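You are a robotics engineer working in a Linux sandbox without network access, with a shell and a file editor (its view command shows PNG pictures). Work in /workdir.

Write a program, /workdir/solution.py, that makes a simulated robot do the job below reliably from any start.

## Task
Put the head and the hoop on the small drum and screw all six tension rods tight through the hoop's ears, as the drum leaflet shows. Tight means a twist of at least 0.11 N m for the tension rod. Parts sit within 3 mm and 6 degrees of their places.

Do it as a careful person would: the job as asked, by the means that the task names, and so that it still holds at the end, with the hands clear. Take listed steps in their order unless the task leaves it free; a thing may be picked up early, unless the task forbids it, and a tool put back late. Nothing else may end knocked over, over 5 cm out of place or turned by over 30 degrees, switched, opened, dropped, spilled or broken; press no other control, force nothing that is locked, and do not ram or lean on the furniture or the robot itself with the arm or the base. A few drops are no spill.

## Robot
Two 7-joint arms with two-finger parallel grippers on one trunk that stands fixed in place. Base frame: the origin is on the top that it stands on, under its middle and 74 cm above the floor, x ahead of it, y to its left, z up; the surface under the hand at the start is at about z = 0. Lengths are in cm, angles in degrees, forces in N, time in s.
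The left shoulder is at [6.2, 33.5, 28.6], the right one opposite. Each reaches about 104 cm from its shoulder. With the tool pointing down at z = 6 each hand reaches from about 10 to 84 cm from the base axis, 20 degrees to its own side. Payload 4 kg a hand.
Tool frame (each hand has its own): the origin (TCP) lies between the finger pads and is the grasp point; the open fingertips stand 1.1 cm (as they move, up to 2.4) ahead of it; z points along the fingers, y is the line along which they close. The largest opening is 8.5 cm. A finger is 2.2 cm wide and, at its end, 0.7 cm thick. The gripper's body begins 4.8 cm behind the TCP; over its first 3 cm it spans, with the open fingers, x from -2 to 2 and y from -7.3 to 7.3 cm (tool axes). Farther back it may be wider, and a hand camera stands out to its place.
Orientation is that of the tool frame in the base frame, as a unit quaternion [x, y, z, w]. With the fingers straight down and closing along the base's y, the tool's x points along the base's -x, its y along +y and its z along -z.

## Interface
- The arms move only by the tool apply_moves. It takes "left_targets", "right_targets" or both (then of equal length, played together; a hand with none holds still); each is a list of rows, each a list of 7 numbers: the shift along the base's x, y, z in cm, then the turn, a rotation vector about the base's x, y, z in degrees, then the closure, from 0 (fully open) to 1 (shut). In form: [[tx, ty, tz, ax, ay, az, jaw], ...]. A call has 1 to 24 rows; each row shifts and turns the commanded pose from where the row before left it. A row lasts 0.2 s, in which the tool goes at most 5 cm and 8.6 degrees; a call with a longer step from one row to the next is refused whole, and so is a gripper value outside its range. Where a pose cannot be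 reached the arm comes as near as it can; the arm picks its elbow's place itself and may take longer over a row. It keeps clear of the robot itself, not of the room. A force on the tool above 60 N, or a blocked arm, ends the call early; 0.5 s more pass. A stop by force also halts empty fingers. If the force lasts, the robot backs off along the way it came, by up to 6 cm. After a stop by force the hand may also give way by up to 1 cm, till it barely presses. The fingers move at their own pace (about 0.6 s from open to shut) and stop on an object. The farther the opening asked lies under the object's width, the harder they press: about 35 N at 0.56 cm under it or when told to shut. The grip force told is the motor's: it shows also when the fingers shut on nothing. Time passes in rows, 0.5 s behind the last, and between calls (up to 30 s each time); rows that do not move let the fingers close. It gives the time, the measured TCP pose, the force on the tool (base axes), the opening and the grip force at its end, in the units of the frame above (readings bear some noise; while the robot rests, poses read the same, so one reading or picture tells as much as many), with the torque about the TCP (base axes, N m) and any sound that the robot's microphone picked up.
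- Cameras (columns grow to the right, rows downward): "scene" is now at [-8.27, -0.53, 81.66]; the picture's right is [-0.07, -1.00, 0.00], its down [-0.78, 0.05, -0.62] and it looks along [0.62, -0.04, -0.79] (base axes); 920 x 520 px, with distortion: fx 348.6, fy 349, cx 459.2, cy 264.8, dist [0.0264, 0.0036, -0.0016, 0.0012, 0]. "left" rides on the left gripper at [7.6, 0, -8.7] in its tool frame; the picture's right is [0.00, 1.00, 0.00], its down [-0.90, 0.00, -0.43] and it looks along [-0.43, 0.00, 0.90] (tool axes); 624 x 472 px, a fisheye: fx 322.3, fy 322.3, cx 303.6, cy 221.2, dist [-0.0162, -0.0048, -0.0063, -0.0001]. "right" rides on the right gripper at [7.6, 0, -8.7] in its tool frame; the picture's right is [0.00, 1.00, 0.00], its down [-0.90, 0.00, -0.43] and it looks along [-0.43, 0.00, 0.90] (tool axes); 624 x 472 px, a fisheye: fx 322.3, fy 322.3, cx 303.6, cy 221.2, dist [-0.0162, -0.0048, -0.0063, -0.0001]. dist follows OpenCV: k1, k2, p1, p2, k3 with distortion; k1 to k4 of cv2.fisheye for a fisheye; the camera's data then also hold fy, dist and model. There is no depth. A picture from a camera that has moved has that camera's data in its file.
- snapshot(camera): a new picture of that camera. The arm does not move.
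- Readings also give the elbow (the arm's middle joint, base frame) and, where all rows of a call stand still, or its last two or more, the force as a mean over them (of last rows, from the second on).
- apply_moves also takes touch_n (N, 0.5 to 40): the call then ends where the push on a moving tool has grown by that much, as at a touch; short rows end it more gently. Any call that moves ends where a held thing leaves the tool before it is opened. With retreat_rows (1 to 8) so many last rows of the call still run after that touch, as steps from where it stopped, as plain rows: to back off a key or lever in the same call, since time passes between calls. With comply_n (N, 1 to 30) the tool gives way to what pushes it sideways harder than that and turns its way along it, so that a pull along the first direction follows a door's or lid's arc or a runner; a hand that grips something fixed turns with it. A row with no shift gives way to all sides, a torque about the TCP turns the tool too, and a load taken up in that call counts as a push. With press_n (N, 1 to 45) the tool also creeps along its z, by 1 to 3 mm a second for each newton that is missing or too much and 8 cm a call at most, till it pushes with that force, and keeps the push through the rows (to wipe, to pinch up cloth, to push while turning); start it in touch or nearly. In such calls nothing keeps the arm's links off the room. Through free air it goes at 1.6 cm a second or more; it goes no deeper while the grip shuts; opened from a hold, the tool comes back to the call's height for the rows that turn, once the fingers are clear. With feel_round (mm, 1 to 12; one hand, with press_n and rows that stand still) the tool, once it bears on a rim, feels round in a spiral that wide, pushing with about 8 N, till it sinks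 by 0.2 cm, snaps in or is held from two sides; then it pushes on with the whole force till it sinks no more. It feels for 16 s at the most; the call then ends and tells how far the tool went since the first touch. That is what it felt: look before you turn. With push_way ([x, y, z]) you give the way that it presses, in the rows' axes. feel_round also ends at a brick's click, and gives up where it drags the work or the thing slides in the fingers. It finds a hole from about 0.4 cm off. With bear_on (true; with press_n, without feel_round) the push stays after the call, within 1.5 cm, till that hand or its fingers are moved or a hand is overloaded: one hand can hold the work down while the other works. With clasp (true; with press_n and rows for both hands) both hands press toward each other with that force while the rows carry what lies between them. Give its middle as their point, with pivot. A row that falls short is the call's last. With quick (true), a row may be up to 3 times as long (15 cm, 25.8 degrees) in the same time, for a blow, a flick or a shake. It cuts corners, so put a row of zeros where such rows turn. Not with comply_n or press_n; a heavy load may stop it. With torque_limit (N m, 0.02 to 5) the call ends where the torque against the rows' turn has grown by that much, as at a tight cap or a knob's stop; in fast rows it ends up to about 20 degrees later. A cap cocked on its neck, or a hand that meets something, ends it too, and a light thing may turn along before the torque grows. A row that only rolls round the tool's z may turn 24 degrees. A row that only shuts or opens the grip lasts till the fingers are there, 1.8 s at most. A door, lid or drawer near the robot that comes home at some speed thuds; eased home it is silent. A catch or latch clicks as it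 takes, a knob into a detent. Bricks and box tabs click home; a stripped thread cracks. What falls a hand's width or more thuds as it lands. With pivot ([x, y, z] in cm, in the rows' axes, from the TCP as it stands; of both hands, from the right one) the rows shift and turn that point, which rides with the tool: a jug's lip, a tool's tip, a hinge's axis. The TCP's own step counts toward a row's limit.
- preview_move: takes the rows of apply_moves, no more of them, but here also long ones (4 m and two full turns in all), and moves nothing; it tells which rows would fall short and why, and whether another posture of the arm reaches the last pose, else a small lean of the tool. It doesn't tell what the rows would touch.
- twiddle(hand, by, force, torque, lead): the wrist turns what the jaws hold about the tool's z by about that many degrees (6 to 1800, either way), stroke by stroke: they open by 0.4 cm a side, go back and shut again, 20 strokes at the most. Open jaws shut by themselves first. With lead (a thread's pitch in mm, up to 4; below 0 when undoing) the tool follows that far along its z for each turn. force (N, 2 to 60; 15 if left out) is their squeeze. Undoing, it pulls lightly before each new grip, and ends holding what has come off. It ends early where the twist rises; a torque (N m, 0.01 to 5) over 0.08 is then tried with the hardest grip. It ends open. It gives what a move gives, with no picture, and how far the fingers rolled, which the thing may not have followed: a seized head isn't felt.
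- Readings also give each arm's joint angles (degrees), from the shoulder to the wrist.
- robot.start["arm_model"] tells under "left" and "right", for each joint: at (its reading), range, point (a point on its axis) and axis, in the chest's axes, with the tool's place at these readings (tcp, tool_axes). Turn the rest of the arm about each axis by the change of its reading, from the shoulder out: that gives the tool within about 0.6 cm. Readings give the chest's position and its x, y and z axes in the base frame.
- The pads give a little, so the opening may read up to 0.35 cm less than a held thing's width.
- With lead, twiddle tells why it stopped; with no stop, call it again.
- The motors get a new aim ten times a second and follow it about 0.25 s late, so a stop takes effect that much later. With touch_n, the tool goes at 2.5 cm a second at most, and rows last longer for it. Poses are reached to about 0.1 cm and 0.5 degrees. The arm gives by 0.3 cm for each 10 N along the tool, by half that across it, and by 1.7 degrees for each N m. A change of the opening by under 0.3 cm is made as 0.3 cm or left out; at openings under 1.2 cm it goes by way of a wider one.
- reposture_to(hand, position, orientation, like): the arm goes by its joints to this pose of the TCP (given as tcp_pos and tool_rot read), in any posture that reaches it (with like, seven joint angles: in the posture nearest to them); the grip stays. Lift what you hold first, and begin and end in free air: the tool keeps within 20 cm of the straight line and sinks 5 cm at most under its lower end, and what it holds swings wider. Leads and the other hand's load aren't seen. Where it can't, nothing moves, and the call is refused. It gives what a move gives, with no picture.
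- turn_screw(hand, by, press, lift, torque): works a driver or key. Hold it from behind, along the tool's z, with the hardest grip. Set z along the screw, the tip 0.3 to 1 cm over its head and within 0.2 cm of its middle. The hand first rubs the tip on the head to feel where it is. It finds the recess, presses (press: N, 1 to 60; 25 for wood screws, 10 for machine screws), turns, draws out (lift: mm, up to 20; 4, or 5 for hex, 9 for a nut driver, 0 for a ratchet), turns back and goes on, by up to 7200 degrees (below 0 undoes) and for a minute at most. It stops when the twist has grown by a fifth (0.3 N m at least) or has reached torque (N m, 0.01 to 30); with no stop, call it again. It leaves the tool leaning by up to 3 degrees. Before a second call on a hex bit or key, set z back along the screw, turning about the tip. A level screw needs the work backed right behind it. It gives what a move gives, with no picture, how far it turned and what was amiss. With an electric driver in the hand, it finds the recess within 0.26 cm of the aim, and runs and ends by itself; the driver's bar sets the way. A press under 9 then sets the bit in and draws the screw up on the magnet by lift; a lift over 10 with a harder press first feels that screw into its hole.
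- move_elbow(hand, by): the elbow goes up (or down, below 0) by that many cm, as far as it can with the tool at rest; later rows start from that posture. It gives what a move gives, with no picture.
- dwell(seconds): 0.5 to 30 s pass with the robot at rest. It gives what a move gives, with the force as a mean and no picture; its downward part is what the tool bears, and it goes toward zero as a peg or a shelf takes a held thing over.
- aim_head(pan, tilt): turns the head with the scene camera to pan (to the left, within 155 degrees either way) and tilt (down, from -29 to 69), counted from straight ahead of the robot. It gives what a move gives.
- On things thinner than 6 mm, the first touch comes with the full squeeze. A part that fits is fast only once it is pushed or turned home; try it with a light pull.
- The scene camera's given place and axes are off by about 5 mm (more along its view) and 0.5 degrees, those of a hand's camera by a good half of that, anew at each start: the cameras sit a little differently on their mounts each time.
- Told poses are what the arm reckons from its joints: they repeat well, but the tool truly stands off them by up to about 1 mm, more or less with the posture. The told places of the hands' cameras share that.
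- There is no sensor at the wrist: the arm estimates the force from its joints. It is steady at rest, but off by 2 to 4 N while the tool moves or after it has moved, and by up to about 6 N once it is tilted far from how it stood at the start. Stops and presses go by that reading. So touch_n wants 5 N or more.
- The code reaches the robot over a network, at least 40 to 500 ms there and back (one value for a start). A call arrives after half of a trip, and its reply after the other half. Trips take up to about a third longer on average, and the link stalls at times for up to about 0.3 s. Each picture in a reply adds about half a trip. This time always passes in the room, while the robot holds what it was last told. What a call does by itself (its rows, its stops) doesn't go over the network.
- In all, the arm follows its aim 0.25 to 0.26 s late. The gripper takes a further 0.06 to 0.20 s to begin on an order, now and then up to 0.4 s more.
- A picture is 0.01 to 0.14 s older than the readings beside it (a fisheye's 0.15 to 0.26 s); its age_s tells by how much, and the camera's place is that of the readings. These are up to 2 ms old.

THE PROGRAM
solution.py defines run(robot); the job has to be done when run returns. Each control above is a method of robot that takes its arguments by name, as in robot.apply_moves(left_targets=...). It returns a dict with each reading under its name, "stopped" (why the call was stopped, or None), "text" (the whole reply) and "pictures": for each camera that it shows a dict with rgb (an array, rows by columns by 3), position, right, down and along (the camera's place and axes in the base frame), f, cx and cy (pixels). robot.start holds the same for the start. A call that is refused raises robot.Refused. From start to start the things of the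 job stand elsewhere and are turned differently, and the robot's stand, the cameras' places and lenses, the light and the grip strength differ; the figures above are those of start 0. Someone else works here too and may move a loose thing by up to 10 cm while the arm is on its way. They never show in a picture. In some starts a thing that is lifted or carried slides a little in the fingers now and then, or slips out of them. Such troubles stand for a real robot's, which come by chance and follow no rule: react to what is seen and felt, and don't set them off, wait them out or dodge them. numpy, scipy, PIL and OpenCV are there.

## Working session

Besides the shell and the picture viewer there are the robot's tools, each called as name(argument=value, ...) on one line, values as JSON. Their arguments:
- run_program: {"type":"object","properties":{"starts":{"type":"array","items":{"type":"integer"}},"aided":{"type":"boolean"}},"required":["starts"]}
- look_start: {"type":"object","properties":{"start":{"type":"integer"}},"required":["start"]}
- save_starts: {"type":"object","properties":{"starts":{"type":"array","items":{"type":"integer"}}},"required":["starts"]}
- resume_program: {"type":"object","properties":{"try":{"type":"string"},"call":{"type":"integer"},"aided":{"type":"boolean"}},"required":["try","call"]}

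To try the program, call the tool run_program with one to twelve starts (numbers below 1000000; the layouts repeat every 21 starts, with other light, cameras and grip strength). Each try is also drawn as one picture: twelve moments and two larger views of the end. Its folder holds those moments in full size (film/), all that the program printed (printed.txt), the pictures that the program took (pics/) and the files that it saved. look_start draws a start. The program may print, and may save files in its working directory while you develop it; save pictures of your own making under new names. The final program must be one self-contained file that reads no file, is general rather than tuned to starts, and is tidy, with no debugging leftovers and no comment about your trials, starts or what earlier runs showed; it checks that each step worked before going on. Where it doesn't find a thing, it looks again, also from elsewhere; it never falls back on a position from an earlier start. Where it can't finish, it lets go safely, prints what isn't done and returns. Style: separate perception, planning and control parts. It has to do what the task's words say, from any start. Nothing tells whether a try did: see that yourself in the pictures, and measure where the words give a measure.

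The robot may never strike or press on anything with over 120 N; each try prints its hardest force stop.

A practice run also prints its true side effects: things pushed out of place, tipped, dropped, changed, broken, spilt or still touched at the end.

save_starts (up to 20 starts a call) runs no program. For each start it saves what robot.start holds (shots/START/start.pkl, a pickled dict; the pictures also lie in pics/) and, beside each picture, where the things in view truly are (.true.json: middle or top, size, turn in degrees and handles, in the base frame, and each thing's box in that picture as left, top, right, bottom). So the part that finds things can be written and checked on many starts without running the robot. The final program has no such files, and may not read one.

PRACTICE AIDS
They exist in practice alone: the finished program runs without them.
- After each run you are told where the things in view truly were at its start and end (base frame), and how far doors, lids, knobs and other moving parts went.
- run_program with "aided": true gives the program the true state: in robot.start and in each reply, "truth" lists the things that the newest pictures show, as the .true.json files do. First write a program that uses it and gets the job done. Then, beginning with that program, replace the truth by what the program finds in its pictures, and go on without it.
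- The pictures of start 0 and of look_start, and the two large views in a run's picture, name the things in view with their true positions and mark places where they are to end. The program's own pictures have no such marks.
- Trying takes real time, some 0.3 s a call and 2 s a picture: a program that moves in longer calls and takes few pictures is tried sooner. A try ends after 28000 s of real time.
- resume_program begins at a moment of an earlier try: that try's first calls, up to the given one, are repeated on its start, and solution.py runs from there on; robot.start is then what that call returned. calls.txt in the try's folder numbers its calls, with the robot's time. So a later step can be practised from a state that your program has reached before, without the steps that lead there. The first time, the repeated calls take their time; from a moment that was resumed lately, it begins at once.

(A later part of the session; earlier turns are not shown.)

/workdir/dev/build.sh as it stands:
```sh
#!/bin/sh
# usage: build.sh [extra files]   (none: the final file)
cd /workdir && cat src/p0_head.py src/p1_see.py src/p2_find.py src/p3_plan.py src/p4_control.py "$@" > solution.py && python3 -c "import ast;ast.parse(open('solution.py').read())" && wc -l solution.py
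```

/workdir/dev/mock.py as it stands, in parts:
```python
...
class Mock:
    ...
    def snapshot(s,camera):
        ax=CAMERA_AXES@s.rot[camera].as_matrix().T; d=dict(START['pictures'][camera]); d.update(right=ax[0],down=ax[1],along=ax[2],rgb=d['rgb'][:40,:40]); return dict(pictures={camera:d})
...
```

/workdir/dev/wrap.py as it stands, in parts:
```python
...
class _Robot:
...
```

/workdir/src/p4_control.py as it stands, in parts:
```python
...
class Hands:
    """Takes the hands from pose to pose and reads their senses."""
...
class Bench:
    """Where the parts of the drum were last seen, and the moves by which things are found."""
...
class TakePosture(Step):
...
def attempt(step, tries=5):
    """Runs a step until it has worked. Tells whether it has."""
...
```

run_program(starts=[4,9,11,22,23,24,26,28], aided=true)

```text
start 4: the program ran to its end; ended at 1542 s after 913 calls; force stops 0; side effects: none; picture: runs/017_start4/film.png
truly, at the start (base frame, cm): drum head middle [42.0, -32.0, 4.5], turned 90.0 degrees; drum hoop middle [42.0, 19.0, 2.1], turned 90.0 degrees; tension rod middle [58.8, -21.5, 4.7], turned -180.0 degrees; tension rod middle [58.8, -28.0, 4.7], turned -180.0 degrees; tension rod middle [58.8, -34.5, 4.7], turned -180.0 degrees; tension rod middle [58.8, 8.5, 4.7], turned -180.0 degrees; tension rod middle [58.8, 15.0, 4.7], turned -180.0 degrees; tension rod middle [58.8, 21.5, 4.7], turned -180.0 degrees; drum leaflet middle [18.4, -3.0, 13.3], turned 92.0 degrees; small drum shell middle [45.0, -6.5, 5.3], turned 90.0 degrees; small drum tray middle [47.0, -6.5, 2.5], turned 90.0 degrees
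truly, at the end (base frame, cm): drum head middle [43.3, -7.4, 9.0], turned 25.0 degrees; drum hoop middle [43.3, -7.4, 10.1], turned 25.0 degrees; tension rod middle [34.7, -11.3, 9.6], turned 25.0 degrees; tension rod middle [35.6, -2.0, 9.6], turned 25.0 degrees; tension rod middle [42.3, -16.7, 9.6], turned 83.0 degrees; tension rod middle [51.7, -3.6, 9.6], turned -156.0 degrees; tension rod middle [50.8, -12.8, 9.6], turned -155.0 degrees; tension rod middle [44.1, 1.8, 9.6], turned -107.0 degrees; small drum shell middle [43.2, -7.4, 5.3], turned 24.0 degrees; small drum tray middle [47.0, -6.5, 2.5], turned 90.0 degrees; drum leaflet middle [18.4, -3.0, 13.3], turned 92.0 degrees; reel deck zero button middle [54.2, -72.5, 15.4], slid to -0.0 (shut 0.0, open 0.2); reel deck stop button middle [58.4, -72.5, 15.4], slid to -0.0 (shut 0.0, open 0.2)
truly, parts that move: reel deck zero button slides from 0 (shut) to 2 (open) mm: -0 at the start, -0 to -0 on the way, -0 at the end; reel deck stop button slides from 0 (shut) to 2 (open) mm: -0 at the start, -0 to -0 on the way, -0 at the end; reel deck play button slides from 0 (shut) to 2 (open) mm: -0 at the start, -0 to -0 on the way, -0 at the end; reel deck wind button slides from 0 (shut) to 2 (open) mm: -0 at the start, -0 to -0 on the way, -0 at the end; reel deck rewind button slides from 0 (shut) to 2 (open) mm: -0 at the start, -0 to -0 on the way, -0 at the end
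Trouble while screwing in rod 3: the fingers have missed the wing
Trouble while screwing in rod 4: the drum is not where it was seen
Trouble while screwing in rod 4: the drum is not where it was seen
Trouble while screwing in rod 5: the drum is not where it was seen
Trouble while screwing in rod 5: the fingers have missed the wing
Trouble while screwing in rod 5: the drum is not where it was seen
The drum is assembled.

start 9: the program ran to its end; ended at 1441 s after 809 calls; force stops 0; side effects: none; picture: runs/017_start9/film.png
truly, at the start (base frame, cm): drum head middle [47.0, -27.0, 4.5], turned 90.0 degrees; drum hoop middle [47.0, 24.0, 2.1], turned 90.0 degrees; tension rod middle [63.8, -16.5, 4.7], turned -180.0 degrees; tension rod middle [63.8, -23.0, 4.7], turned -180.0 degrees; tension rod middle [63.8, -29.5, 4.7], turned -180.0 degrees; tension rod middle [63.8, 13.5, 4.7], turned -180.0 degrees; tension rod middle [63.8, 20.0, 4.7], turned -180.0 degrees; tension rod middle [63.8, 26.5, 4.7], turned -180.0 degrees; small drum shell middle [50.0, -1.5, 5.3], turned 90.0 degrees; small drum tray middle [52.0, -1.5, 2.5], turned 90.0 degrees; drum leaflet middle [20.7, -2.3, 13.3], turned 94.0 degrees
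truly, at the end (base frame, cm): drum head middle [50.4, -1.6, 9.0], turned 74.0 degrees; drum hoop middle [50.4, -1.6, 10.1], turned 74.0 degrees; tension rod middle [47.7, -10.5, 9.6], turned 73.0 degrees; tension rod middle [41.3, -3.7, 9.6], turned 73.0 degrees; tension rod middle [56.7, -8.4, 9.6], turned 74.0 degrees; tension rod middle [53.1, 7.3, 9.6], turned -107.0 degrees; tension rod middle [59.4, 0.5, 9.6], turned -107.0 degrees; tension rod middle [44.0, 5.2, 9.6], turned -107.0 degrees; small drum shell middle [50.4, -1.6, 5.3], turned 73.0 degrees; small drum tray middle [52.0, -1.5, 2.5], turned 90.0 degrees; reel deck zero button middle [59.2, -67.5, 15.4], slid to -0.0 (shut 0.0, open 0.2); drum leaflet middle [20.7, -2.3, 13.3], turned 94.0 degrees
truly, parts that move: reel deck zero button slides from 0 (shut) to 2 (open) mm: -0 at the start, -0 to -0 on the way, -0 at the end; reel deck stop button slides from 0 (shut) to 2 (open) mm: -0 at the start, -0 to -0 on the way, -0 at the end; reel deck play button slides from 0 (shut) to 2 (open) mm: -0 at the start, -0 to -0 on the way, -0 at the end; reel deck wind button slides from 0 (shut) to 2 (open) mm: -0 at the start, -0 to -0 on the way, -0 at the end; reel deck rewind button slides from 0 (shut) to 2 (open) mm: -0 at the start, -0 to -0 on the way, -0 at the end
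Trouble while checking the finished drum: the drum is nowhere to be seen
Trouble while checking the finished drum: the drum is nowhere to be seen
Trouble while checking the finished drum: the drum is nowhere to be seen
Trouble while checking the finished drum: the drum is nowhere to be seen
Trouble while checking the finished drum: the drum is nowhere to be seen
Not done: checking the finished drum

start 11: the program ran to its end; ended at 1623 s after 996 calls; force stops 0; side effects: none; picture: runs/017_start11/film.png
truly, at the start (base frame, cm): drum head middle [47.0, -27.0, 4.5], turned 90.0 degrees; drum hoop middle [47.0, 24.0, 2.1], turned 90.0 degrees; tension rod middle [63.8, -16.5, 4.7], turned -180.0 degrees; tension rod middle [63.8, -23.0, 4.7], turned -180.0 degrees; tension rod middle [63.8, -29.5, 4.7], turned -180.0 degrees; tension rod middle [63.8, 13.5, 4.7], turned -180.0 degrees; tension rod middle [63.8, 20.0, 4.7], turned -180.0 degrees; tension rod middle [63.8, 26.5, 4.7], turned -180.0 degrees; small drum shell middle [50.0, -1.5, 5.3], turned 90.0 degrees; small drum tray middle [52.0, -1.5, 2.5], turned 90.0 degrees; drum leaflet middle [21.1, -5.2, 13.3], turned 92.0 degrees; reel deck zero button middle [59.2, -67.5, 15.4], slid to -0.0 (shut 0.0, open 0.2); reel deck stop button middle [63.4, -67.5, 15.4], slid to -0.0 (shut 0.0, open 0.2)
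truly, at the end (base frame, cm): drum head middle [49.3, -5.8, 9.0], turned 44.0 degrees; drum hoop middle [49.2, -5.8, 10.1], turned 44.0 degrees; tension rod middle [42.6, -12.3, 9.6], turned 45.0 degrees; tension rod middle [40.3, -3.3, 9.6], turned 45.0 degrees; tension rod middle [51.5, -14.8, 9.6], turned 104.0 degrees; tension rod middle [55.9, 0.7, 9.6], turned -136.0 degrees; tension rod middle [58.2, -8.3, 9.6], turned -136.0 degrees; tension rod middle [47.0, 3.2, 9.6], turned -85.0 degrees; small drum shell middle [49.2, -5.8, 5.3], turned 44.0 degrees; small drum tray middle [52.0, -1.5, 2.5], turned 90.0 degrees; reel deck zero button middle [59.2, -67.5, 15.4], slid to -0.0 (shut 0.0, open 0.2); reel deck stop button middle [63.4, -67.5, 15.4], slid to -0.0 (shut 0.0, open 0.2); reel deck play button middle [67.6, -67.5, 15.4], slid to -0.0 (shut 0.0, open 0.2); drum leaflet middle [21.1, -5.2, 13.3], turned 92.0 degrees; reel deck wind button middle [71.8, -67.5, 15.4], slid to -0.0 (shut 0.0, open 0.2)
truly, parts that move: reel deck zero button slides from 0 (shut) to 2 (open) mm: -0 at the start, -0 to -0 on the way, -0 at the end; reel deck stop button slides from 0 (shut) to 2 (open) mm: -0 at the start, -0 to -0 on the way, -0 at the end; reel deck play button slides from 0 (shut) to 2 (open) mm: -0 at the start, -0 to -0 on the way, -0 at the end; reel deck wind button slides from 0 (shut) to 2 (open) mm: -0 at the start, -0 to -0 on the way, -0 at the end; reel deck rewind button slides from 0 (shut) to 2 (open) mm: -0 at the start, -0 to -0 on the way, -0 at the end
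Trouble while screwing in rod 4: the drum is not where it was seen
Trouble while screwing in rod 4: the fingers have missed the wing
Trouble while screwing in rod 4: the drum is not where it was seen
Trouble while screwing in rod 4: the drum is not where it was seen
Trouble while screwing in rod 5: the drum is not where it was seen
Trouble while screwing in rod 5: the fingers have missed the wing
Trouble while screwing in rod 5: the fingers have missed the wing
Trouble while screwing in rod 5: the fingers have missed the wing
Trouble while screwing in rod 5: the fingers have missed the wing
Trouble while checking the finished drum: the drum is nowhere to be seen
Not done: screwing in rod 5

start 22: the program ran to its end; ended at 1481 s after 783 calls; force stops 0; side effects: none; picture: runs/017_start22/film.png
truly, at the start (base frame, cm): drum head middle [47.0, -37.0, 4.5], turned 90.0 degrees; drum hoop middle [47.0, 14.0, 2.1], turned 90.0 degrees; tension rod middle [63.8, -26.5, 4.7], turned -180.0 degrees; tension rod middle [63.8, -33.0, 4.7], turned -180.0 degrees; tension rod middle [63.8, -39.5, 4.7], turned -180.0 degrees; tension rod middle [63.8, 3.5, 4.7], turned -180.0 degrees; tension rod middle [63.8, 10.0, 4.7], turned -180.0 degrees; tension rod middle [63.8, 16.5, 4.7], turned -180.0 degrees; small drum shell middle [50.0, -11.5, 5.3], turned 90.0 degrees; small drum tray middle [52.0, -11.5, 2.5], turned 90.0 degrees; drum leaflet middle [20.4, -3.1, 13.3], turned 84.0 degrees; reel deck zero button middle [59.2, -77.5, 15.4], slid to -0.0 (shut 0.0, open 0.2); reel deck stop button middle [63.4, -77.5, 15.4], slid to -0.0 (shut 0.0, open 0.2); reel deck play button middle [67.6, -77.5, 15.4], slid to -0.0 (shut 0.0, open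 0.2); reel deck wind button middle [71.8, -77.5, 15.4], slid to -0.0 (shut 0.0, open 0.2)
truly, at the end (base frame, cm): drum head middle [49.8, -11.5, 9.0], turned 78.0 degrees; drum hoop middle [49.8, -11.5, 10.1], turned 78.0 degrees; tension rod middle [47.7, -20.6, 9.6], turned 77.0 degrees; tension rod middle [40.9, -14.3, 9.6], turned 78.0 degrees; tension rod middle [56.6, -17.8, 9.6], turned 78.0 degrees; tension rod middle [51.7, -2.4, 9.6], turned -102.0 degrees; tension rod middle [58.6, -8.7, 9.6], turned -102.0 degrees; tension rod middle [42.9, -5.2, 9.6], turned -101.0 degrees; small drum shell middle [49.7, -11.5, 5.3], turned 78.0 degrees; small drum tray middle [52.0, -11.5, 2.5], turned 90.0 degrees; drum leaflet middle [20.4, -3.1, 13.3], turned 84.0 degrees; reel deck zero button middle [59.2, -77.5, 15.4], slid to -0.0 (shut 0.0, open 0.2)
truly, parts that move: reel deck zero button slides from 0 (shut) to 2 (open) mm: -0 at the start, -0 to -0 on the way, -0 at the end; reel deck stop button slides from 0 (shut) to 2 (open) mm: -0 at the start, -0 to -0 on the way, -0 at the end; reel deck play button slides from 0 (shut) to 2 (open) mm: -0 at the start, -0 to -0 on the way, -0 at the end; reel deck wind button slides from 0 (shut) to 2 (open) mm: -0 at the start, -0 to -0 on the way, -0 at the end; reel deck rewind button slides from 0 (shut) to 2 (open) mm: -0 at the start, -0 to -0 on the way, -0 at the end
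Trouble while screwing in rod 5: the fingers have missed the wing
Trouble while checking the finished drum: the drum is nowhere to be seen
Trouble while checking the finished drum: the drum is nowhere to be seen
The drum is assembled.

start 23: the program ran to its end; ended at 141 s after 73 calls; force stops 0; side effects: none; picture: runs/017_start23/film.png
truly, at the start (base frame, cm): drum head middle [47.0, -17.0, 4.5], turned 90.0 degrees; drum hoop middle [47.0, 34.0, 2.1], turned 90.0 degrees; tension rod middle [63.8, -6.5, 4.7], turned -180.0 degrees; tension rod middle [63.8, -13.0, 4.7], turned -180.0 degrees; tension rod middle [63.8, -19.5, 4.7], turned -180.0 degrees; tension rod middle [63.8, 23.5, 4.7], turned -180.0 degrees; tension rod middle [63.8, 30.0, 4.7], turned -180.0 degrees; tension rod middle [63.8, 36.5, 4.7], turned -180.0 degrees; small drum shell middle [50.0, 8.5, 5.3], turned 90.0 degrees; small drum tray middle [52.0, 8.5, 2.5], turned 90.0 degrees; drum leaflet middle [20.3, 1.8, 13.3], turned 87.0 degrees
truly, at the end (base frame, cm): drum head middle [47.0, -17.0, 4.5], turned 90.0 degrees; drum hoop middle [47.0, 34.0, 2.1], turned 90.0 degrees; tension rod middle [63.8, -6.5, 4.7], turned -180.0 degrees; tension rod middle [63.8, -13.0, 4.7], turned -180.0 degrees; tension rod middle [63.8, -19.5, 4.7], turned -180.0 degrees; tension rod middle [63.8, 23.5, 4.7], turned -180.0 degrees; tension rod middle [63.8, 30.0, 4.7], turned -180.0 degrees; tension rod middle [63.8, 36.5, 4.7], turned -180.0 degrees; small drum shell middle [50.0, 8.5, 5.3], turned 90.0 degrees; small drum tray middle [52.0, 8.5, 2.5], turned 90.0 degrees; drum leaflet middle [20.3, 1.8, 13.3], turned 87.0 degrees; reel deck zero button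 middle [59.2, -57.5, 15.4], slid to -0.0 (shut 0.0, open 0.2)
truly, parts that move: reel deck zero button slides from 0 (shut) to 2 (open) mm: -0 at the start, -0 to -0 on the way, -0 at the end; reel deck stop button slides from 0 (shut) to 2 (open) mm: -0 at the start, -0 to -0 on the way, -0 at the end; reel deck play button slides from 0 (shut) to 2 (open) mm: -0 at the start, -0 to -0 on the way, -0 at the end; reel deck wind button slides from 0 (shut) to 2 (open) mm: -0 at the start, -0 to -0 on the way, -0 at the end; reel deck rewind button slides from 0 (shut) to 2 (open) mm: -0 at the start, -0 to -0 on the way, -0 at the end
Trouble while putting the head on: stopped in row 9 (right hand): the arm was blocked (upper arm on something outside); the commanded pose is now the measured one
Trouble while putting the head on: stopped in row 6 (right hand): the arm was blocked; the commanded pose is now the measured one
Trouble while putting the head on: stopped in row 3 (right hand): the arm was blocked (upper arm on something outside); the commanded pose is now the measured one
Trouble while putting the head on: stopped in row 15 (right hand): the arm was blocked (upper arm on something outside); the commanded pose is now the measured one
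Trouble while putting the head on: stopped in row 4 (right hand): the arm was blocked (upper arm on something outside); the commanded pose is now the measured one
Not done: putting the head on; putting the hoop on; screwing in the six rods

start 24: the program ran to its end; ended at 1515 s after 916 calls; force stops 0; side effects: none; picture: runs/017_start24/film.png
truly, at the start (base frame, cm): drum head middle [47.0, -17.0, 4.5], turned 90.0 degrees; drum hoop middle [47.0, 34.0, 2.1], turned 90.0 degrees; tension rod middle [63.8, -6.5, 4.7], turned -180.0 degrees; tension rod middle [63.8, -13.0, 4.7], turned -180.0 degrees; tension rod middle [63.8, -19.5, 4.7], turned -180.0 degrees; tension rod middle [63.8, 23.5, 4.7], turned -180.0 degrees; tension rod middle [63.8, 30.0, 4.7], turned -180.0 degrees; tension rod middle [63.8, 36.5, 4.7], turned -180.0 degrees; small drum shell middle [50.0, 8.5, 5.3], turned 90.0 degrees; small drum tray middle [52.0, 8.5, 2.5], turned 90.0 degrees; drum leaflet middle [19.3, -0.1, 13.3], turned 82.0 degrees
truly, at the end (base frame, cm): drum head middle [51.1, 8.9, 9.0], turned 54.0 degrees; drum hoop middle [51.1, 8.8, 10.1], turned 53.0 degrees; tension rod middle [45.5, 1.4, 9.6], turned 53.0 degrees; tension rod middle [41.8, 10.0, 9.6], turned 53.0 degrees; tension rod middle [54.7, 0.3, 9.6], turned 67.0 degrees; tension rod middle [56.7, 16.3, 9.6], turned -127.0 degrees; tension rod middle [60.3, 7.7, 9.6], turned -128.0 degrees; tension rod middle [47.4, 17.4, 9.6], turned -125.0 degrees; small drum shell middle [51.1, 8.8, 5.3], turned 53.0 degrees; small drum tray middle [52.1, 8.5, 2.5], turned 90.0 degrees; drum leaflet middle [19.3, -0.1, 13.3], turned 82.0 degrees; reel deck zero button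 middle [59.2, -57.5, 15.4], slid to -0.0 (shut 0.0, open 0.2)
truly, parts that move: reel deck zero button slides from 0 (shut) to 2 (open) mm: -0 at the start, -0 to -0 on the way, -0 at the end; reel deck stop button slides from 0 (shut) to 2 (open) mm: -0 at the start, -0 to -0 on the way, -0 at the end; reel deck play button slides from 0 (shut) to 2 (open) mm: -0 at the start, -0 to -0 on the way, -0 at the end; reel deck wind button slides from 0 (shut) to 2 (open) mm: -0 at the start, -0 to -0 on the way, -0 at the end; reel deck rewind button slides from 0 (shut) to 2 (open) mm: -0 at the start, -0 to -0 on the way, -0 at the end
Trouble while screwing in rod 4: the fingers have missed the wing
Trouble while screwing in rod 5: the fingers have missed the wing
Trouble while screwing in rod 5: the drum is not where it was seen
Trouble while checking the finished drum: the drum is nowhere to be seen
The drum is assembled.

start 26: the program ran to its end; ended at 1667 s after 940 calls; force stops 0; side effects: none; picture: runs/017_start26/film.png
truly, at the start (base frame, cm): drum head middle [47.0, -17.0, 4.5], turned 90.0 degrees; drum hoop middle [47.0, 34.0, 2.1], turned 90.0 degrees; tension rod middle [63.8, -6.5, 4.7], turned -180.0 degrees; tension rod middle [63.8, -13.0, 4.7], turned -180.0 degrees; tension rod middle [63.8, -19.5, 4.7], turned -180.0 degrees; tension rod middle [63.8, 23.5, 4.7], turned -180.0 degrees; tension rod middle [63.8, 30.0, 4.7], turned -180.0 degrees; tension rod middle [63.8, 36.5, 4.7], turned -180.0 degrees; small drum shell middle [50.0, 8.5, 5.3], turned 90.0 degrees; small drum tray middle [52.0, 8.5, 2.5], turned 90.0 degrees; drum leaflet middle [19.9, 0.9, 13.3], turned 100.0 degrees; reel deck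 zero button middle [59.2, -57.5, 15.4], slid to -0.0 (shut 0.0, open 0.2); reel deck stop button middle [63.4, -57.5, 15.4], slid to -0.0 (shut 0.0, open 0.2)
truly, at the end (base frame, cm): drum head middle [56.3, 9.9, 9.0], turned 37.0 degrees; drum hoop middle [56.5, 9.9, 10.1], turned 36.0 degrees; tension rod middle [48.9, 4.3, 9.6], turned 17.0 degrees; tension rod middle [57.4, 0.6, 9.6], turned 51.0 degrees; tension rod middle [47.9, 13.6, 9.6], turned 48.0 degrees; tension rod middle [63.9, 15.3, 9.6], turned -144.0 degrees; tension rod middle [64.9, 6.1, 9.6], turned -143.0 degrees; tension rod middle [55.4, 19.1, 9.6], turned -144.0 degrees; small drum shell middle [56.4, 9.8, 5.3], turned 36.0 degrees; small drum tray middle [52.0, 8.5, 2.5], turned 90.0 degrees; reel deck zero button middle [59.2, -57.5, 15.4], slid to -0.0 (shut 0.0, open 0.2); drum leaflet middle [19.9, 0.9, 13.3], turned 100.0 degrees; reel deck stop button middle [63.4, -57.5, 15.4], slid to -0.0 (shut 0.0, open 0.2)
truly, parts that move: reel deck zero button slides from 0 (shut) to 2 (open) mm: -0 at the start, -0 to -0 on the way, -0 at the end; reel deck stop button slides from 0 (shut) to 2 (open) mm: -0 at the start, -0 to -0 on the way, -0 at the end; reel deck play button slides from 0 (shut) to 2 (open) mm: -0 at the start, -0 to -0 on the way, -0 at the end; reel deck wind button slides from 0 (shut) to 2 (open) mm: -0 at the start, -0 to -0 on the way, -0 at the end; reel deck rewind button slides from 0 (shut) to 2 (open) mm: -0 at the start, -0 to -0 on the way, -0 at the end
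Trouble while putting the head on: stopped in row 8 (right hand): the arm was blocked (upper arm on something outside); the commanded pose is now the measured one
Trouble while screwing in rod 2: the drum is not where it was seen
Trouble while screwing in rod 6: the drum is not where it was seen
Trouble while screwing in rod 6: the drum is nowhere to be seen
Trouble while screwing in rod 6: the drum is nowhere to be seen
Trouble while screwing in rod 6: the drum is nowhere to be seen
Trouble while screwing in rod 6: the drum is nowhere to be seen
Trouble while checking the finished drum: the drum is nowhere to be seen
Trouble while checking the finished drum: the drum is nowhere to be seen
Trouble while checking the finished drum: the drum is nowhere to be seen
Trouble while checking the finished drum: the drum is nowhere to be seen
Trouble while checking the finished drum: the drum is nowhere to be seen
Not done: screwing in rod 6; checking the finished drum

start 28: the program ran to its end; ended at 1422 s after 726 calls; force stops 0; side effects: none; picture: runs/017_start28/film.png
truly, at the start (base frame, cm): drum head middle [42.0, -32.0, 4.5], turned 90.0 degrees; drum hoop middle [42.0, 19.0, 2.1], turned 90.0 degrees; tension rod middle [58.8, -21.5, 4.7], turned -180.0 degrees; tension rod middle [58.8, -28.0, 4.7], turned -180.0 degrees; tension rod middle [58.8, -34.5, 4.7], turned -180.0 degrees; tension rod middle [58.8, 8.5, 4.7], turned -180.0 degrees; tension rod middle [58.8, 15.0, 4.7], turned -180.0 degrees; tension rod middle [58.8, 21.5, 4.7], turned -180.0 degrees; reel deck zero button middle [54.2, -72.5, 15.4], slid to -0.0 (shut 0.0, open 0.2); reel deck stop button middle [58.4, -72.5, 15.4], slid to -0.0 (shut 0.0, open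 0.2); small drum shell middle [45.0, -6.5, 5.3], turned 90.0 degrees; reel deck play button middle [62.6, -72.5, 15.4], slid to -0.0 (shut 0.0, open 0.2); reel deck wind button middle [66.8, -72.5, 15.4], slid to -0.0 (shut 0.0, open 0.2); small drum tray middle [47.0, -6.5, 2.5], turned 90.0 degrees; reel deck rewind button middle [71.0, -72.5, 15.4], slid to -0.0 (shut 0.0, open 0.2); drum leaflet middle [16.4, -1.6, 13.3], turned 92.0 degrees
truly, at the end (base frame, cm): drum head middle [45.2, -6.5, 9.0], turned 81.0 degrees; drum hoop middle [45.1, -6.4, 10.1], turned 81.0 degrees; tension rod middle [43.6, -15.6, 9.6], turned 80.0 degrees; tension rod middle [36.4, -9.7, 9.6], turned 80.0 degrees; tension rod middle [52.3, -12.4, 9.6], turned 81.0 degrees; tension rod middle [46.7, 2.7, 9.6], turned -100.0 degrees; tension rod middle [53.8, -3.2, 9.6], turned -99.0 degrees; tension rod middle [38.0, -0.5, 9.6], turned -100.0 degrees; small drum shell middle [45.1, -6.4, 5.3], turned 80.0 degrees; small drum tray middle [47.0, -6.5, 2.5], turned 90.0 degrees; drum leaflet middle [16.4, -1.6, 13.3], turned 92.0 degrees; reel deck zero button middle [54.2, -72.5, 15.4], slid to -0.0 (shut 0.0, open 0.2)
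truly, parts that move: reel deck zero button slides from 0 (shut) to 2 (open) mm: -0 at the start, -0 to -0 on the way, -0 at the end; reel deck stop button slides from 0 (shut) to 2 (open) mm: -0 at the start, -0 to -0 on the way, -0 at the end; reel deck play button slides from 0 (shut) to 2 (open) mm: -0 at the start, -0 to -0 on the way, -0 at the end; reel deck wind button slides from 0 (shut) to 2 (open) mm: -0 at the start, -0 to -0 on the way, -0 at the end; reel deck rewind button slides from 0 (shut) to 2 (open) mm: -0 at the start, -0 to -0 on the way, -0 at the end
Trouble while checking the finished drum: a hand fell short of its aim
The drum is assembled.
```

```bash
cd /workdir/runs && ls 017_start4 | head -8; grep -n "SAY" 017_start4/log.txt; n=$(grep -n "SAY" 017_start4/log.txt | head -1 | cut -d: -f1); grep -v OFF 017_start4/log.txt | awk '/SAY/{exit} {print}' | tail -32 | cut -c1-260 | sed 's/FitRod.screw_in.//'
```

```text
001_MeasureShell.find.overviews_left.pkl
002_MeasureShell_left.pkl
003_MeasureShell_left.pkl
004_MeasureShell_left.pkl
005_MeasureShell_right.pkl
006_MeasureShell_right.pkl
007_MeasureShell_right.pkl
008_PutHeadOn.pick_up.find.overviews_right.pkl
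734:  685.9 SAY Trouble while screwing in rod 3: the fingers have missed the wing
1009:  924.2 SAY Trouble while screwing in rod 4: the drum is not where it was seen
1083:  978.3 SAY Trouble while screwing in rod 4: the drum is not where it was seen
1282: 1177.8 SAY Trouble while screwing in rod 5: the drum is not where it was seen
1354: 1230.9 SAY Trouble while screwing in rod 5: the fingers have missed the wing
1418: 1273.3 SAY Trouble while screwing in rod 5: the drum is not where it was seen
1702: 1542.2 SAY The drum is assembled.
  651.6 turn.make_room.shut left 1  P [53.77, -2.46, 14.05] A -109.5 0.1 -0.1 F [0.8, 1.6, -2.1] T [-0.25, 0.06, -0.11] w 0.82 J7 -105.0 E [30.0, 14.0, 57.0]
  654.9 turn left 13 {'torque_limit': 0.35} P [53.76, -2.37, 14.0] A 97.8 -0.1 -0.4 F [1.7, 0.8, -0.8] T [-0.01, 0.21, -0.05] w 0.82 J7 29.1 E [36.0, 22.0, 56.0]
  658.3 turn left 8 {'torque_limit': 0.4} P [53.77, -2.37, 13.99] A 86.8 -0.0 -0.3 F [0.6, 0.8, 0.1] T [-0.16, 0.16, 0.22] w 0.82 J7 39.0 E [37.0, 22.0, 55.0]
  659.4 LOOK 43 is_tight left [53.77 -2.37 13.99]
    FIT follow 0.2s 43 hoop [45.02 -5.7  11.1  21.32  0.    0.  ] ear 15/18 eye 14/22 flange 7/21 top 64/123 ERR [-0.08 -0.1  -0.05] yaw 0.3 tilt 0
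  660.7 is_tight.turn left 1  P [53.77, -2.37, 13.99] A 85.5 -0.0 -0.3 F [0.5, 1.3, 0.1] T [-0.25, 0.09, 0.22] w 0.82 J7 40.2 E [37.0, 22.0, 55.0]
  661.5 is_tight.turn left 1  P [53.77, -2.37, 14.0] A 84.9 -0.0 -0.3 F [0.5, 1.6, 0.0] T [-0.29, 0.12, 0.22] w 0.82 J7 40.8 E [37.0, 22.0, 55.0]
  662.4 is_tight.turn left 1  P [53.77, -2.37, 14.0] A 83.7 -0.0 -0.3 F [0.9, 1.4, -0.1] T [-0.24, 0.14, 0.23] w 0.82 J7 42.0 E [37.0, 22.0, 55.0]
  663.2 is_tight.turn left 1  P [53.77, -2.37, 13.99] A 82.8 -0.0 -0.3 F [1.2, 2.0, -0.2] T [-0.3, 0.18, 0.24] w 0.82 J7 42.7 E [37.0, 22.0, 55.0]
  664.4 LOOK 44 is_tight left [53.78 -2.37 13.99]
    FIT follow 0.2s 44 hoop [45.05 -5.56 11.1  20.7   0.    0.  ] ear 6/15 eye 12/18 flange 6/20 top 94/124 ERR [-0.05  0.04 -0.05] yaw -0.3 tilt 0
  665.9 LOOK 45 is_tight left [53.78 -2.37 13.99]
    FIT follow 0.1s 45 hoop [45.06 -5.54 11.1  20.52  0.    0.  ] ear 7/15 eye 10/18 flange 10/20 top 98/123 ERR [-0.04  0.06 -0.05] yaw -0.5 tilt 0
  667.1 is_tight.turn left 1  P [53.78, -2.37, 13.99] A 81.6 -0.0 -0.2 F [1.1, 2.2, -0.1] T [-0.36, 0.17, 0.26] w 0.82 J7 43.8 E [37.0, 22.0, 55.0]
  667.9 is_tight.turn left 1  P [53.78, -2.37, 13.99] A 80.9 -0.0 -0.2 F [0.9, 2.2, -0.1] T [-0.4, 0.11, 0.3] w 0.82 J7 44.4 E [37.0, 22.0, 55.0]
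  668.8 is_tight.turn left 1  P [53.78, -2.37, 13.99] A 80.2 -0.0 -0.2 F [0.6, 2.5, -0.2] T [-0.43, 0.15, 0.52] w 0.86 J7 45.0 E [37.0, 22.0, 55.0]
  669.6 is_tight.turn left 1  P [53.8, -2.41, 13.99] A 79.1 0.1 -0.2 F [1.4, 1.0, -0.4] T [-0.47, 0.13, 0.61] w 0.86 J7 46.0 E [37.0, 22.0, 55.0]
  670.8 LOOK 46 is_tight left [53.8  -2.41 13.99]
    FIT follow 0.1s 46 hoop [45.08 -5.5  11.1  19.86  0.    0.  ] ear 12/16 eye 13/18 flange 14/19 top 77/122 ERR [-0.02  0.1  -0.05] yaw -0.1 tilt 0
  672.3 LOOK 47 is_tight left [53.8  -2.41 13.99]
    FIT follow 0.2s 47 hoop [45.09 -5.5  11.1  19.83  0.    0.  ] ear 12/15 eye 15/18 flange 13/19 top 72/122 ERR [-0.01  0.1  -0.05] yaw -0.2 tilt 0
  673.5 is_tight.turn left 1  P [53.8, -2.41, 13.99] A 78.6 0.1 -0.2 F [3.1, 0.4, -0.7] T [-0.47, 0.19, 0.63] w 0.9 J7 46.5 E [37.0, 22.0, 55.0]
  674.4 is_tight.turn left 1  P [53.79, -2.4, 13.99] A 77.7 0.0 -0.4 F [2.8, 0.2, -0.7] T [-0.41, 0.21, 0.65] w 0.94 J7 47.3 E [37.0, 22.0, 55.0]
  675.2 is_tight.turn left 1  P [53.81, -2.39, 14.0] A 76.4 0.2 -0.1 F [2.9, -0.5, 0.1] T [-0.34, 0.16, 0.65] w 0.97 J7 48.6 E [37.0, 22.0, 55.0]
  676.1 is_tight.turn left 1  P [53.8, -2.38, 13.99] A 75.5 0.2 -0.3 F [3.2, -0.6, -0.2] T [-0.29, 0.19, 0.64] w 1.01 J7 49.3 E [37.0, 22.0, 55.0]
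  677.2 LOOK 48 is_tight left [53.8  -2.39 14.  ]
    FIT follow 0.2s 48 hoop [45.09 -5.49 11.1  19.69  0.    0.  ] ear 12/16 eye 16/18 flange 15/19 top 71/126 ERR [-0.01  0.11 -0.05] yaw -0.3 tilt 0
  678.6 turn left 2 {'torque_limit': 0.3} P [53.79, -2.46, 13.99] A 71.7 0.2 -0.4 F [2.7, -1.0, 1.1] T [-0.39, 0.06, 0.6] w 1.13 J7 52.7 E [37.0, 23.0, 55.0]
  680.1 is_tight.make_room left 1  P [53.69, -2.43, 13.99] A 70.7 -0.1 -0.4 F [0.0, 1.7, 0.1] T [-0.29, 0.01, -0.01] w 3.78 J7 53.3 E [37.0, 22.0, 55.0]
  681.0 is_tight.make_room left 1  P [53.69, -2.43, 13.98] A 70.7 -0.1 -0.4 F [0.0, 1.6, 0.6] T [-0.27, 0.01, -0.01] w 3.78 J7 53.3 E [37.0, 22.0, 55.0]
  684.6 is_tight.make_room left 15  P [53.77, -2.49, 14.1] A -109.3 -0.2 0.1 F [2.1, 0.0, -1.2] T [-0.08, 0.38, -0.11] w 3.78 J7 -105.3 E [30.0, 15.0, 58.0]
  685.9 is_tight.make_room.shut left 1  P [53.8, -2.47, 14.02] A -108.4 -0.2 0.1 F [3.7, -0.9, -1.3] T [-0.13, 0.45, 0.5] w 1.13 J7 -106.1 E [30.0, 15.0, 58.0]
```

```bash
cd /workdir/runs && grep -v "OFF\|FIT\|LOOK" 017_start23/log.txt | tail -42 | head -24 | cut -c1-250
```

```text
  102.2 PutHeadOn.pick_up right 15  P [47.27, -28.0, 11.84] A -89.7 19.3 1.0 F [0.9, 1.0, -0.5] T [-0.04, 0.16, 0.17] w 5.05 J7 92.0 E [26.0, -46.0, 63.0]
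    TEXT ['the right upper arm leant on something, up to 53 N', 'hardest press of base, trunk or arm so far: 60 N', 'stops so far: 2']
  106.8 PutHeadOn.pick_up left 14 {'touch_n': 10} P [46.92, -6.24, 10.61] A 90.2 20.1 -0.1 F [-0.8, -0.6, 0.9] T [0.02, 0.0, -0.03] w 5.05 J7 48.4 E [34.0, 25.0, 59.0]
  106.8 PutHeadOn.pick_up right 14 {'touch_n': 10} P [47.44, -28.01, 11.56] A -89.5 19.0 1.5 F [0.5, 1.9, -0.9] T [-0.23, 0.07, -0.07] w 5.05 J7 91.6 E [26.0, -46.0, 63.0]
    STOP stopped in row 3 (right hand): the arm was blocked (upper arm on something outside); the commanded pose is now the measured one
    TEXT ['the right upper arm leant on something, up to 66 N', 'hardest press of base, trunk or arm so far: 66 N', 'stops so far: 3']
  106.8 SAY Trouble while putting the head on: stopped in row 3 (right hand): the arm was blocked (upper arm on something outside); the commanded pose is now the measured one
  108.6 recover.rise left 6  P [46.86, -6.2, 21.6] A 90.2 20.1 -0.1 F [-0.2, -2.1, -1.7] T [0.25, -0.06, 0.0] w 5.05 J7 47.6 E [29.0, 27.0, 63.0]
  108.6 recover.rise right 6  P [47.39, -28.06, 21.57] A -89.7 18.9 1.5 F [0.6, 1.7, -1.3] T [-0.13, 0.06, 0.0] w 5.05 J7 91.3 E [20.0, -44.0, 67.0]
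    TEXT ['the right upper arm leant on something, up to 10 N', 'hardest press of base, trunk or arm so far: 66 N', 'stops so far: 3']
  111.9 PutHeadOn.pick_up.find.overviews left 12  P [52.95, 32.52, 28.98] A -179.8 0.1 0.0 F [1.7, -2.1, -0.1] T [0.19, 0.1, -0.05] w 8.53 J7 -1.0 E [22.0, 34.0, 67.0]
  111.9 PutHeadOn.pick_up.find.overviews right 12  P [52.98, -15.54, 28.94] A 179.7 0.2 -0.1 F [-0.5, -1.5, -0.8] T [0.15, -0.01, -0.01] w 8.53 J7 -24.0 E [25.0, -29.0, 66.0]
    TEXT ['hardest press of base, trunk or arm so far: 66 N', 'stops so far: 3']
  118.5 PutHeadOn.pick_up left 15  P [46.93, -6.28, 11.76] A 90.3 19.6 0.3 F [-1.2, -1.3, -0.1] T [0.02, -0.13, -0.1] w 5.05 J7 48.0 E [33.0, 25.0, 60.0]
  118.5 PutHeadOn.pick_up right 15  P [47.46, -28.38, 12.82] A -89.9 19.3 1.1 F [0.4, 1.1, -0.5] T [-0.08, 0.12, 0.09] w 5.05 J7 94.7 E [25.0, -45.0, 64.0]
    STOP stopped in row 15 (right hand): the arm was blocked (upper arm on something outside); the commanded pose is now the measured one
    TEXT ['the right upper arm leant on something, up to 66 N', 'hardest press of base, trunk or arm so far: 66 N', 'stops so far: 4']
  118.5 SAY Trouble while putting the head on: stopped in row 15 (right hand): the arm was blocked (upper arm on something outside); the commanded pose is now the measured one
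  120.1 recover.rise left 5  P [46.88, -6.24, 21.7] A 90.2 19.7 0.4 F [-1.1, -1.4, -0.8] T [0.02, -0.11, -0.09] w 5.05 J7 47.3 E [29.0, 27.0, 63.0]
  120.1 recover.rise right 5  P [47.48, -28.42, 21.62] A -90.0 19.3 1.2 F [0.7, 0.9, -1.6] T [-0.03, 0.18, 0.11] w 5.05 J7 93.8 E [20.0, -43.0, 67.0]
    TEXT ['hardest press of base, trunk or arm so far: 66 N', 'stops so far: 4']
  124.0 PutHeadOn.pick_up.find.overviews left 12  P [52.93, 32.4, 28.97] A 179.8 -0.2 0.2 F [-1.8, -1.6, -1.4] T [0.04, -0.32, 0.05] w 8.53 J7 -0.6 E [22.0, 34.0, 67.0]
  124.0 PutHeadOn.pick_up.find.overviews right 12  P [52.97, -15.47, 28.97] A -179.9 0.0 0.0 F [0.9, -0.7, -1.1] T [0.1, -0.03, 0.05] w 8.53 J7 -21.5 E [24.0, -27.0, 66.0]
    TEXT ['hardest press of base, trunk or arm so far: 66 N', 'stops so far: 4']
```

View /workdir/runs/017_start23/film.png

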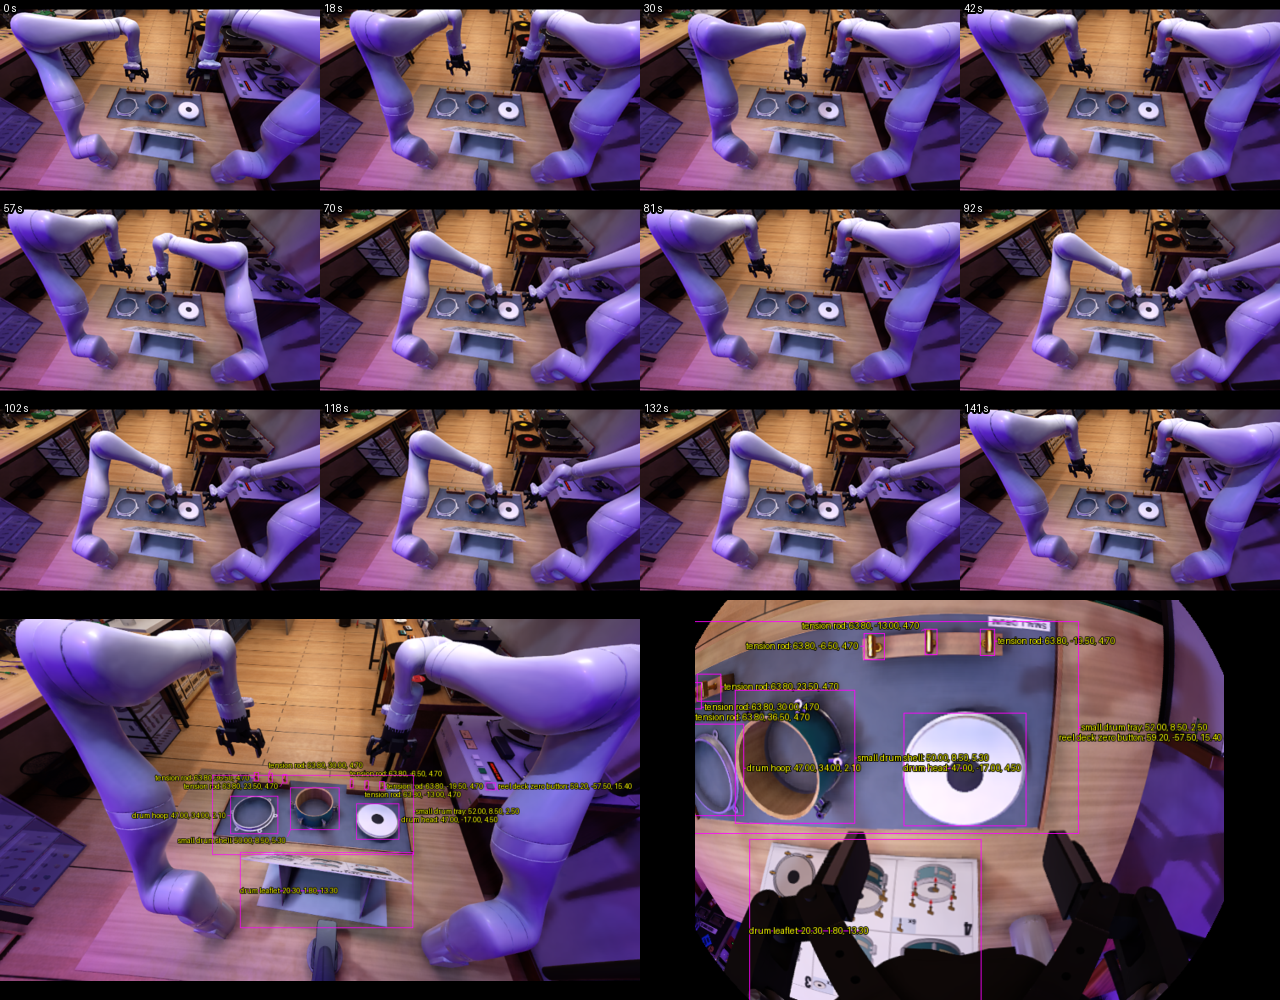

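```bash
cd /workdir/runs && grep -l "leant on" */log.txt */printed.txt 2>/dev/null; for s in 23 26 24; do echo == $s; grep -v "OFF\|FIT\|LOOK" 017_start$s/log.txt | grep -B1 -m3 "leant" | cut -c1-220; done; echo; grep -v "OFF\|FIT\|LOOK" 017_start23/log.txt | grep right | head -16 | cut -c1-200 | sed 's/F \[.*w / w /'
```

```text
017_start23/log.txt
017_start24/log.txt
017_start26/log.txt
== 23
    STOP stopped in row 9 (right hand): the arm was blocked (upper arm on something outside); the commanded pose is now the measured one
    TEXT ['the right upper arm leant on something, up to 63 N', 'hardest press of base, trunk or arm so far: 60 N', 'stops so far: 1']
--
   78.0 recover.rise right 8  P [47.19, -27.21, 21.64] A -88.7 19.4 0.9 F [0.0, 0.6, -1.4] T [0.04, 0.13, -0.01] w 5.05 J7 93.3 E [20.0, -43.0, 67.0]
    TEXT ['the right upper arm leant on something, up to 27 N', 'hardest press of base, trunk or arm so far: 60 N', 'stops so far: 1']
--
   86.5 PutHeadOn.pick_up right 15  P [46.97, -27.63, 11.26] A -89.4 19.8 0.4 F [0.4, 1.0, -1.1] T [-0.11, -0.02, 0.03] w 5.05 J7 93.5 E [26.0, -46.0, 63.0]
    TEXT ['the right upper arm leant on something, up to 15 N', 'hardest press of base, trunk or arm so far: 60 N', 'stops so far: 1']
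== 26
    STOP stopped in row 8 (right hand): the arm was blocked (upper arm on something outside); the commanded pose is now the measured one
    TEXT ['the right upper arm leant on something, up to 65 N', 'hardest press of base, trunk or arm so far: 63 N', 'stops so far: 1']
--
   73.5 recover.rise right 7  P [47.34, -27.76, 21.61] A -89.4 19.3 1.7 F [1.5, -0.8, 0.1] T [-0.01, -0.1, 0.08] w 5.0 J7 93.8 E [20.0, -43.0, 67.0]
    TEXT ['the right upper arm leant on something, up to 12 N', 'hardest press of base, trunk or arm so far: 63 N', 'stops so far: 1']
--
   87.6 PutHeadOn.pick_up right 14 {'touch_n': 10} P [47.25, -27.65, 4.52] A -89.7 20.0 0.4 F [0.9, -1.3, 0.9] T [-0.1, -0.12, 0.03] w 5.0 J7 98.3 E [31.0, -46.0, 60.0]
    TEXT ['the right upper arm leant on something, up to 39 N', 'hardest press of base, trunk or arm so far: 63 N', 'stops so far: 1']
== 24
   76.2 PutHeadOn.pick_up right 2  P [46.95, -26.54, 4.19] A -89.7 19.8 0.1 F [1.7, -1.3, -0.1] T [0.13, 0.07, 0.2] w 5.0 J7 96.4 E [32.0, -45.0, 60.0]
    TEXT ['the right upper arm leant on something, up to 5 N']

   17.6 TakePosture right 0  P [52.05, -20.03, 32.97] A -180.0 -0.1 -0.1  w 8.53 J7 -16.0 E [22.0, -29.0, 67.0]
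   18.6 MeasureShell.find.overviews right 1  P [51.94, -20.02, 32.96] A -180.0 -0.1 -0.1  w 8.53 J7 -16.1 E [22.0, -29.0, 67.0]
   21.4 MeasureShell.park right 2  P [53.0, -15.53, 28.98] A 180.0 -0.1 0.1  w 8.53 J7 -21.1 E [25.0, -27.0, 66.0]
   45.3 MeasureShell right 13  P [49.89, 12.17, 20.82] A 89.8 0.3 -0.0  w 8.53 J7 -129.9 E [26.0, -8.0, 56.0]
   51.4 MeasureShell right 13  P [47.82, 8.11, 28.85] A -169.7 0.2 0.1  w 8.53 J7 -35.7 E [26.0, -15.0, 61.0]
   57.1 MeasureShell right 13  P [51.09, 5.35, 22.83] A -69.9 0.0 0.3  w 8.53 J7 59.1 E [32.0, -19.0, 59.0]
   63.2 MeasureShell.park right 14  P [52.95, -15.58, 29.05] A 179.9 0.2 -0.1  w 8.53 J7 -20.5 E [24.0, -27.0, 66.0]
    CAL [49.95  8.53  9.5  30.25  0.    0.  ] misfit 1.38 6 {'left': array([-0.15, -0.21, -0.03,  0.19, -0.05, -0.15]), 'right': array([-0.26, -0.16, -0.28,  0.14, -0.24, -0.03])} ERR [-0.05  0.03 -0.
   64.2 PutHeadOn.pick_up.find.overviews right 1  P [52.92, -15.43, 29.05] A -179.8 0.2 0.0  w 8.53 J7 -20.6 E [24.0, -27.0, 66.0]
   69.6 PutHeadOn.pick_up right 15  P [46.96, -27.64, 11.17] A -89.8 20.0 -0.1  w 4.99 J7 95.0 E [27.0, -45.0, 63.0]
   75.5 PutHeadOn.pick_up right 14 {'touch_n': 10} P [47.18, -27.24, 8.14] A -88.7 19.4 0.8  w 5.05 J7 94.9 E [29.0, -46.0, 62.0]
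    STOP stopped in row 9 (right hand): the arm was blocked (upper arm on something outside); the commanded pose is now the measured one
    TEXT ['the right upper arm leant on something, up to 63 N', 'hardest press of base, trunk or arm so far: 60 N', 'stops so far: 1']
   75.5 SAY Trouble while putting the head on: stopped in row 9 (right hand): the arm was blocked (upper arm on something outside); the commanded pose is now the measured one
   78.0 recover.rise right 8  P [47.19, -27.21, 21.64] A -88.7 19.4 0.9  w 5.05 J7 93.3 E [20.0, -43.0, 67.0]
    TEXT ['the right upper arm leant on something, up to 27 N', 'hardest press of base, trunk or arm so far: 60 N', 'stops so far: 1']
```

```bash
cd /workdir && cat > dev/x_room.py <<'EOF'

def run(robot):
    import cv2
    r = _Robot(robot)
    bench = Bench(Hands(r))
    attempt(TakePosture(bench))
    ims = []
    for pan, tilt in ((-60, 30), (-110, 30), (60, 30), (110, 30), (0, 10), (-60, -10)):
        robot.aim_head(pan=pan, tilt=tilt)
        p = robot.snapshot(camera='scene')['pictures']['scene']
        _pk.dump(p, open('room_%d_%d.pkl' % (pan, tilt), 'wb'))
        ims.append(np.asarray(p['rgb'])[:, :, ::-1])
    cv2.imwrite('room.png', np.vstack([np.hstack(ims[i:i + 2]) for i in (0, 2, 4)]))
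EOF
dev/build.sh dev/wrap.py dev/x_room.py
```

```text
1503 solution.py
```

run_program(starts=[23], aided=true)

```text
start 23: the program ran to its end; ended at 32 s after 14 calls; force stops 0; side effects: none; picture: runs/018_start23/film.png
truly, at the start (base frame, cm): drum head middle [47.0, -17.0, 4.5], turned 90.0 degrees; drum hoop middle [47.0, 34.0, 2.1], turned 90.0 degrees; tension rod middle [63.8, -6.5, 4.7], turned -180.0 degrees; tension rod middle [63.8, -13.0, 4.7], turned -180.0 degrees; tension rod middle [63.8, -19.5, 4.7], turned -180.0 degrees; tension rod middle [63.8, 23.5, 4.7], turned -180.0 degrees; tension rod middle [63.8, 30.0, 4.7], turned -180.0 degrees; tension rod middle [63.8, 36.5, 4.7], turned -180.0 degrees; small drum shell middle [50.0, 8.5, 5.3], turned 90.0 degrees; small drum tray middle [52.0, 8.5, 2.5], turned 90.0 degrees; drum leaflet middle [20.3, 1.8, 13.3], turned 87.0 degrees
truly, at the end (base frame, cm): drum head middle [47.0, -17.0, 4.5], turned 90.0 degrees; drum hoop middle [47.0, 34.0, 2.1], turned 90.0 degrees; tension rod middle [63.8, -6.5, 4.7], turned -180.0 degrees; tension rod middle [63.8, -13.0, 4.7], turned -180.0 degrees; tension rod middle [63.8, -19.5, 4.7], turned -180.0 degrees; tension rod middle [63.8, 23.5, 4.7], turned -180.0 degrees; tension rod middle [63.8, 30.0, 4.7], turned -180.0 degrees; tension rod middle [63.8, 36.5, 4.7], turned -180.0 degrees; small drum shell middle [50.0, 8.5, 5.3], turned 90.0 degrees; small drum tray middle [52.0, 8.5, 2.5], turned 90.0 degrees; reel deck zero button middle [59.2, -57.5, 15.4], slid to -0.0 (shut 0.0, open 0.2); reel deck stop button middle [63.4, -57.5, 15.4], slid to -0.0 (shut 0.0, open 0.2); drum leaflet middle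 [20.3, 1.8, 13.3], turned 87.0 degrees; reel deck play button middle [67.6, -57.5, 15.4], slid to -0.0 (shut 0.0, open 0.2)
truly, parts that move: reel deck zero button slides from 0 (shut) to 2 (open) mm: -0 at the start, -0 to -0 on the way, -0 at the end; reel deck stop button slides from 0 (shut) to 2 (open) mm: -0 at the start, -0 to -0 on the way, -0 at the end; reel deck play button slides from 0 (shut) to 2 (open) mm: -0 at the start, -0 to -0 on the way, -0 at the end
```

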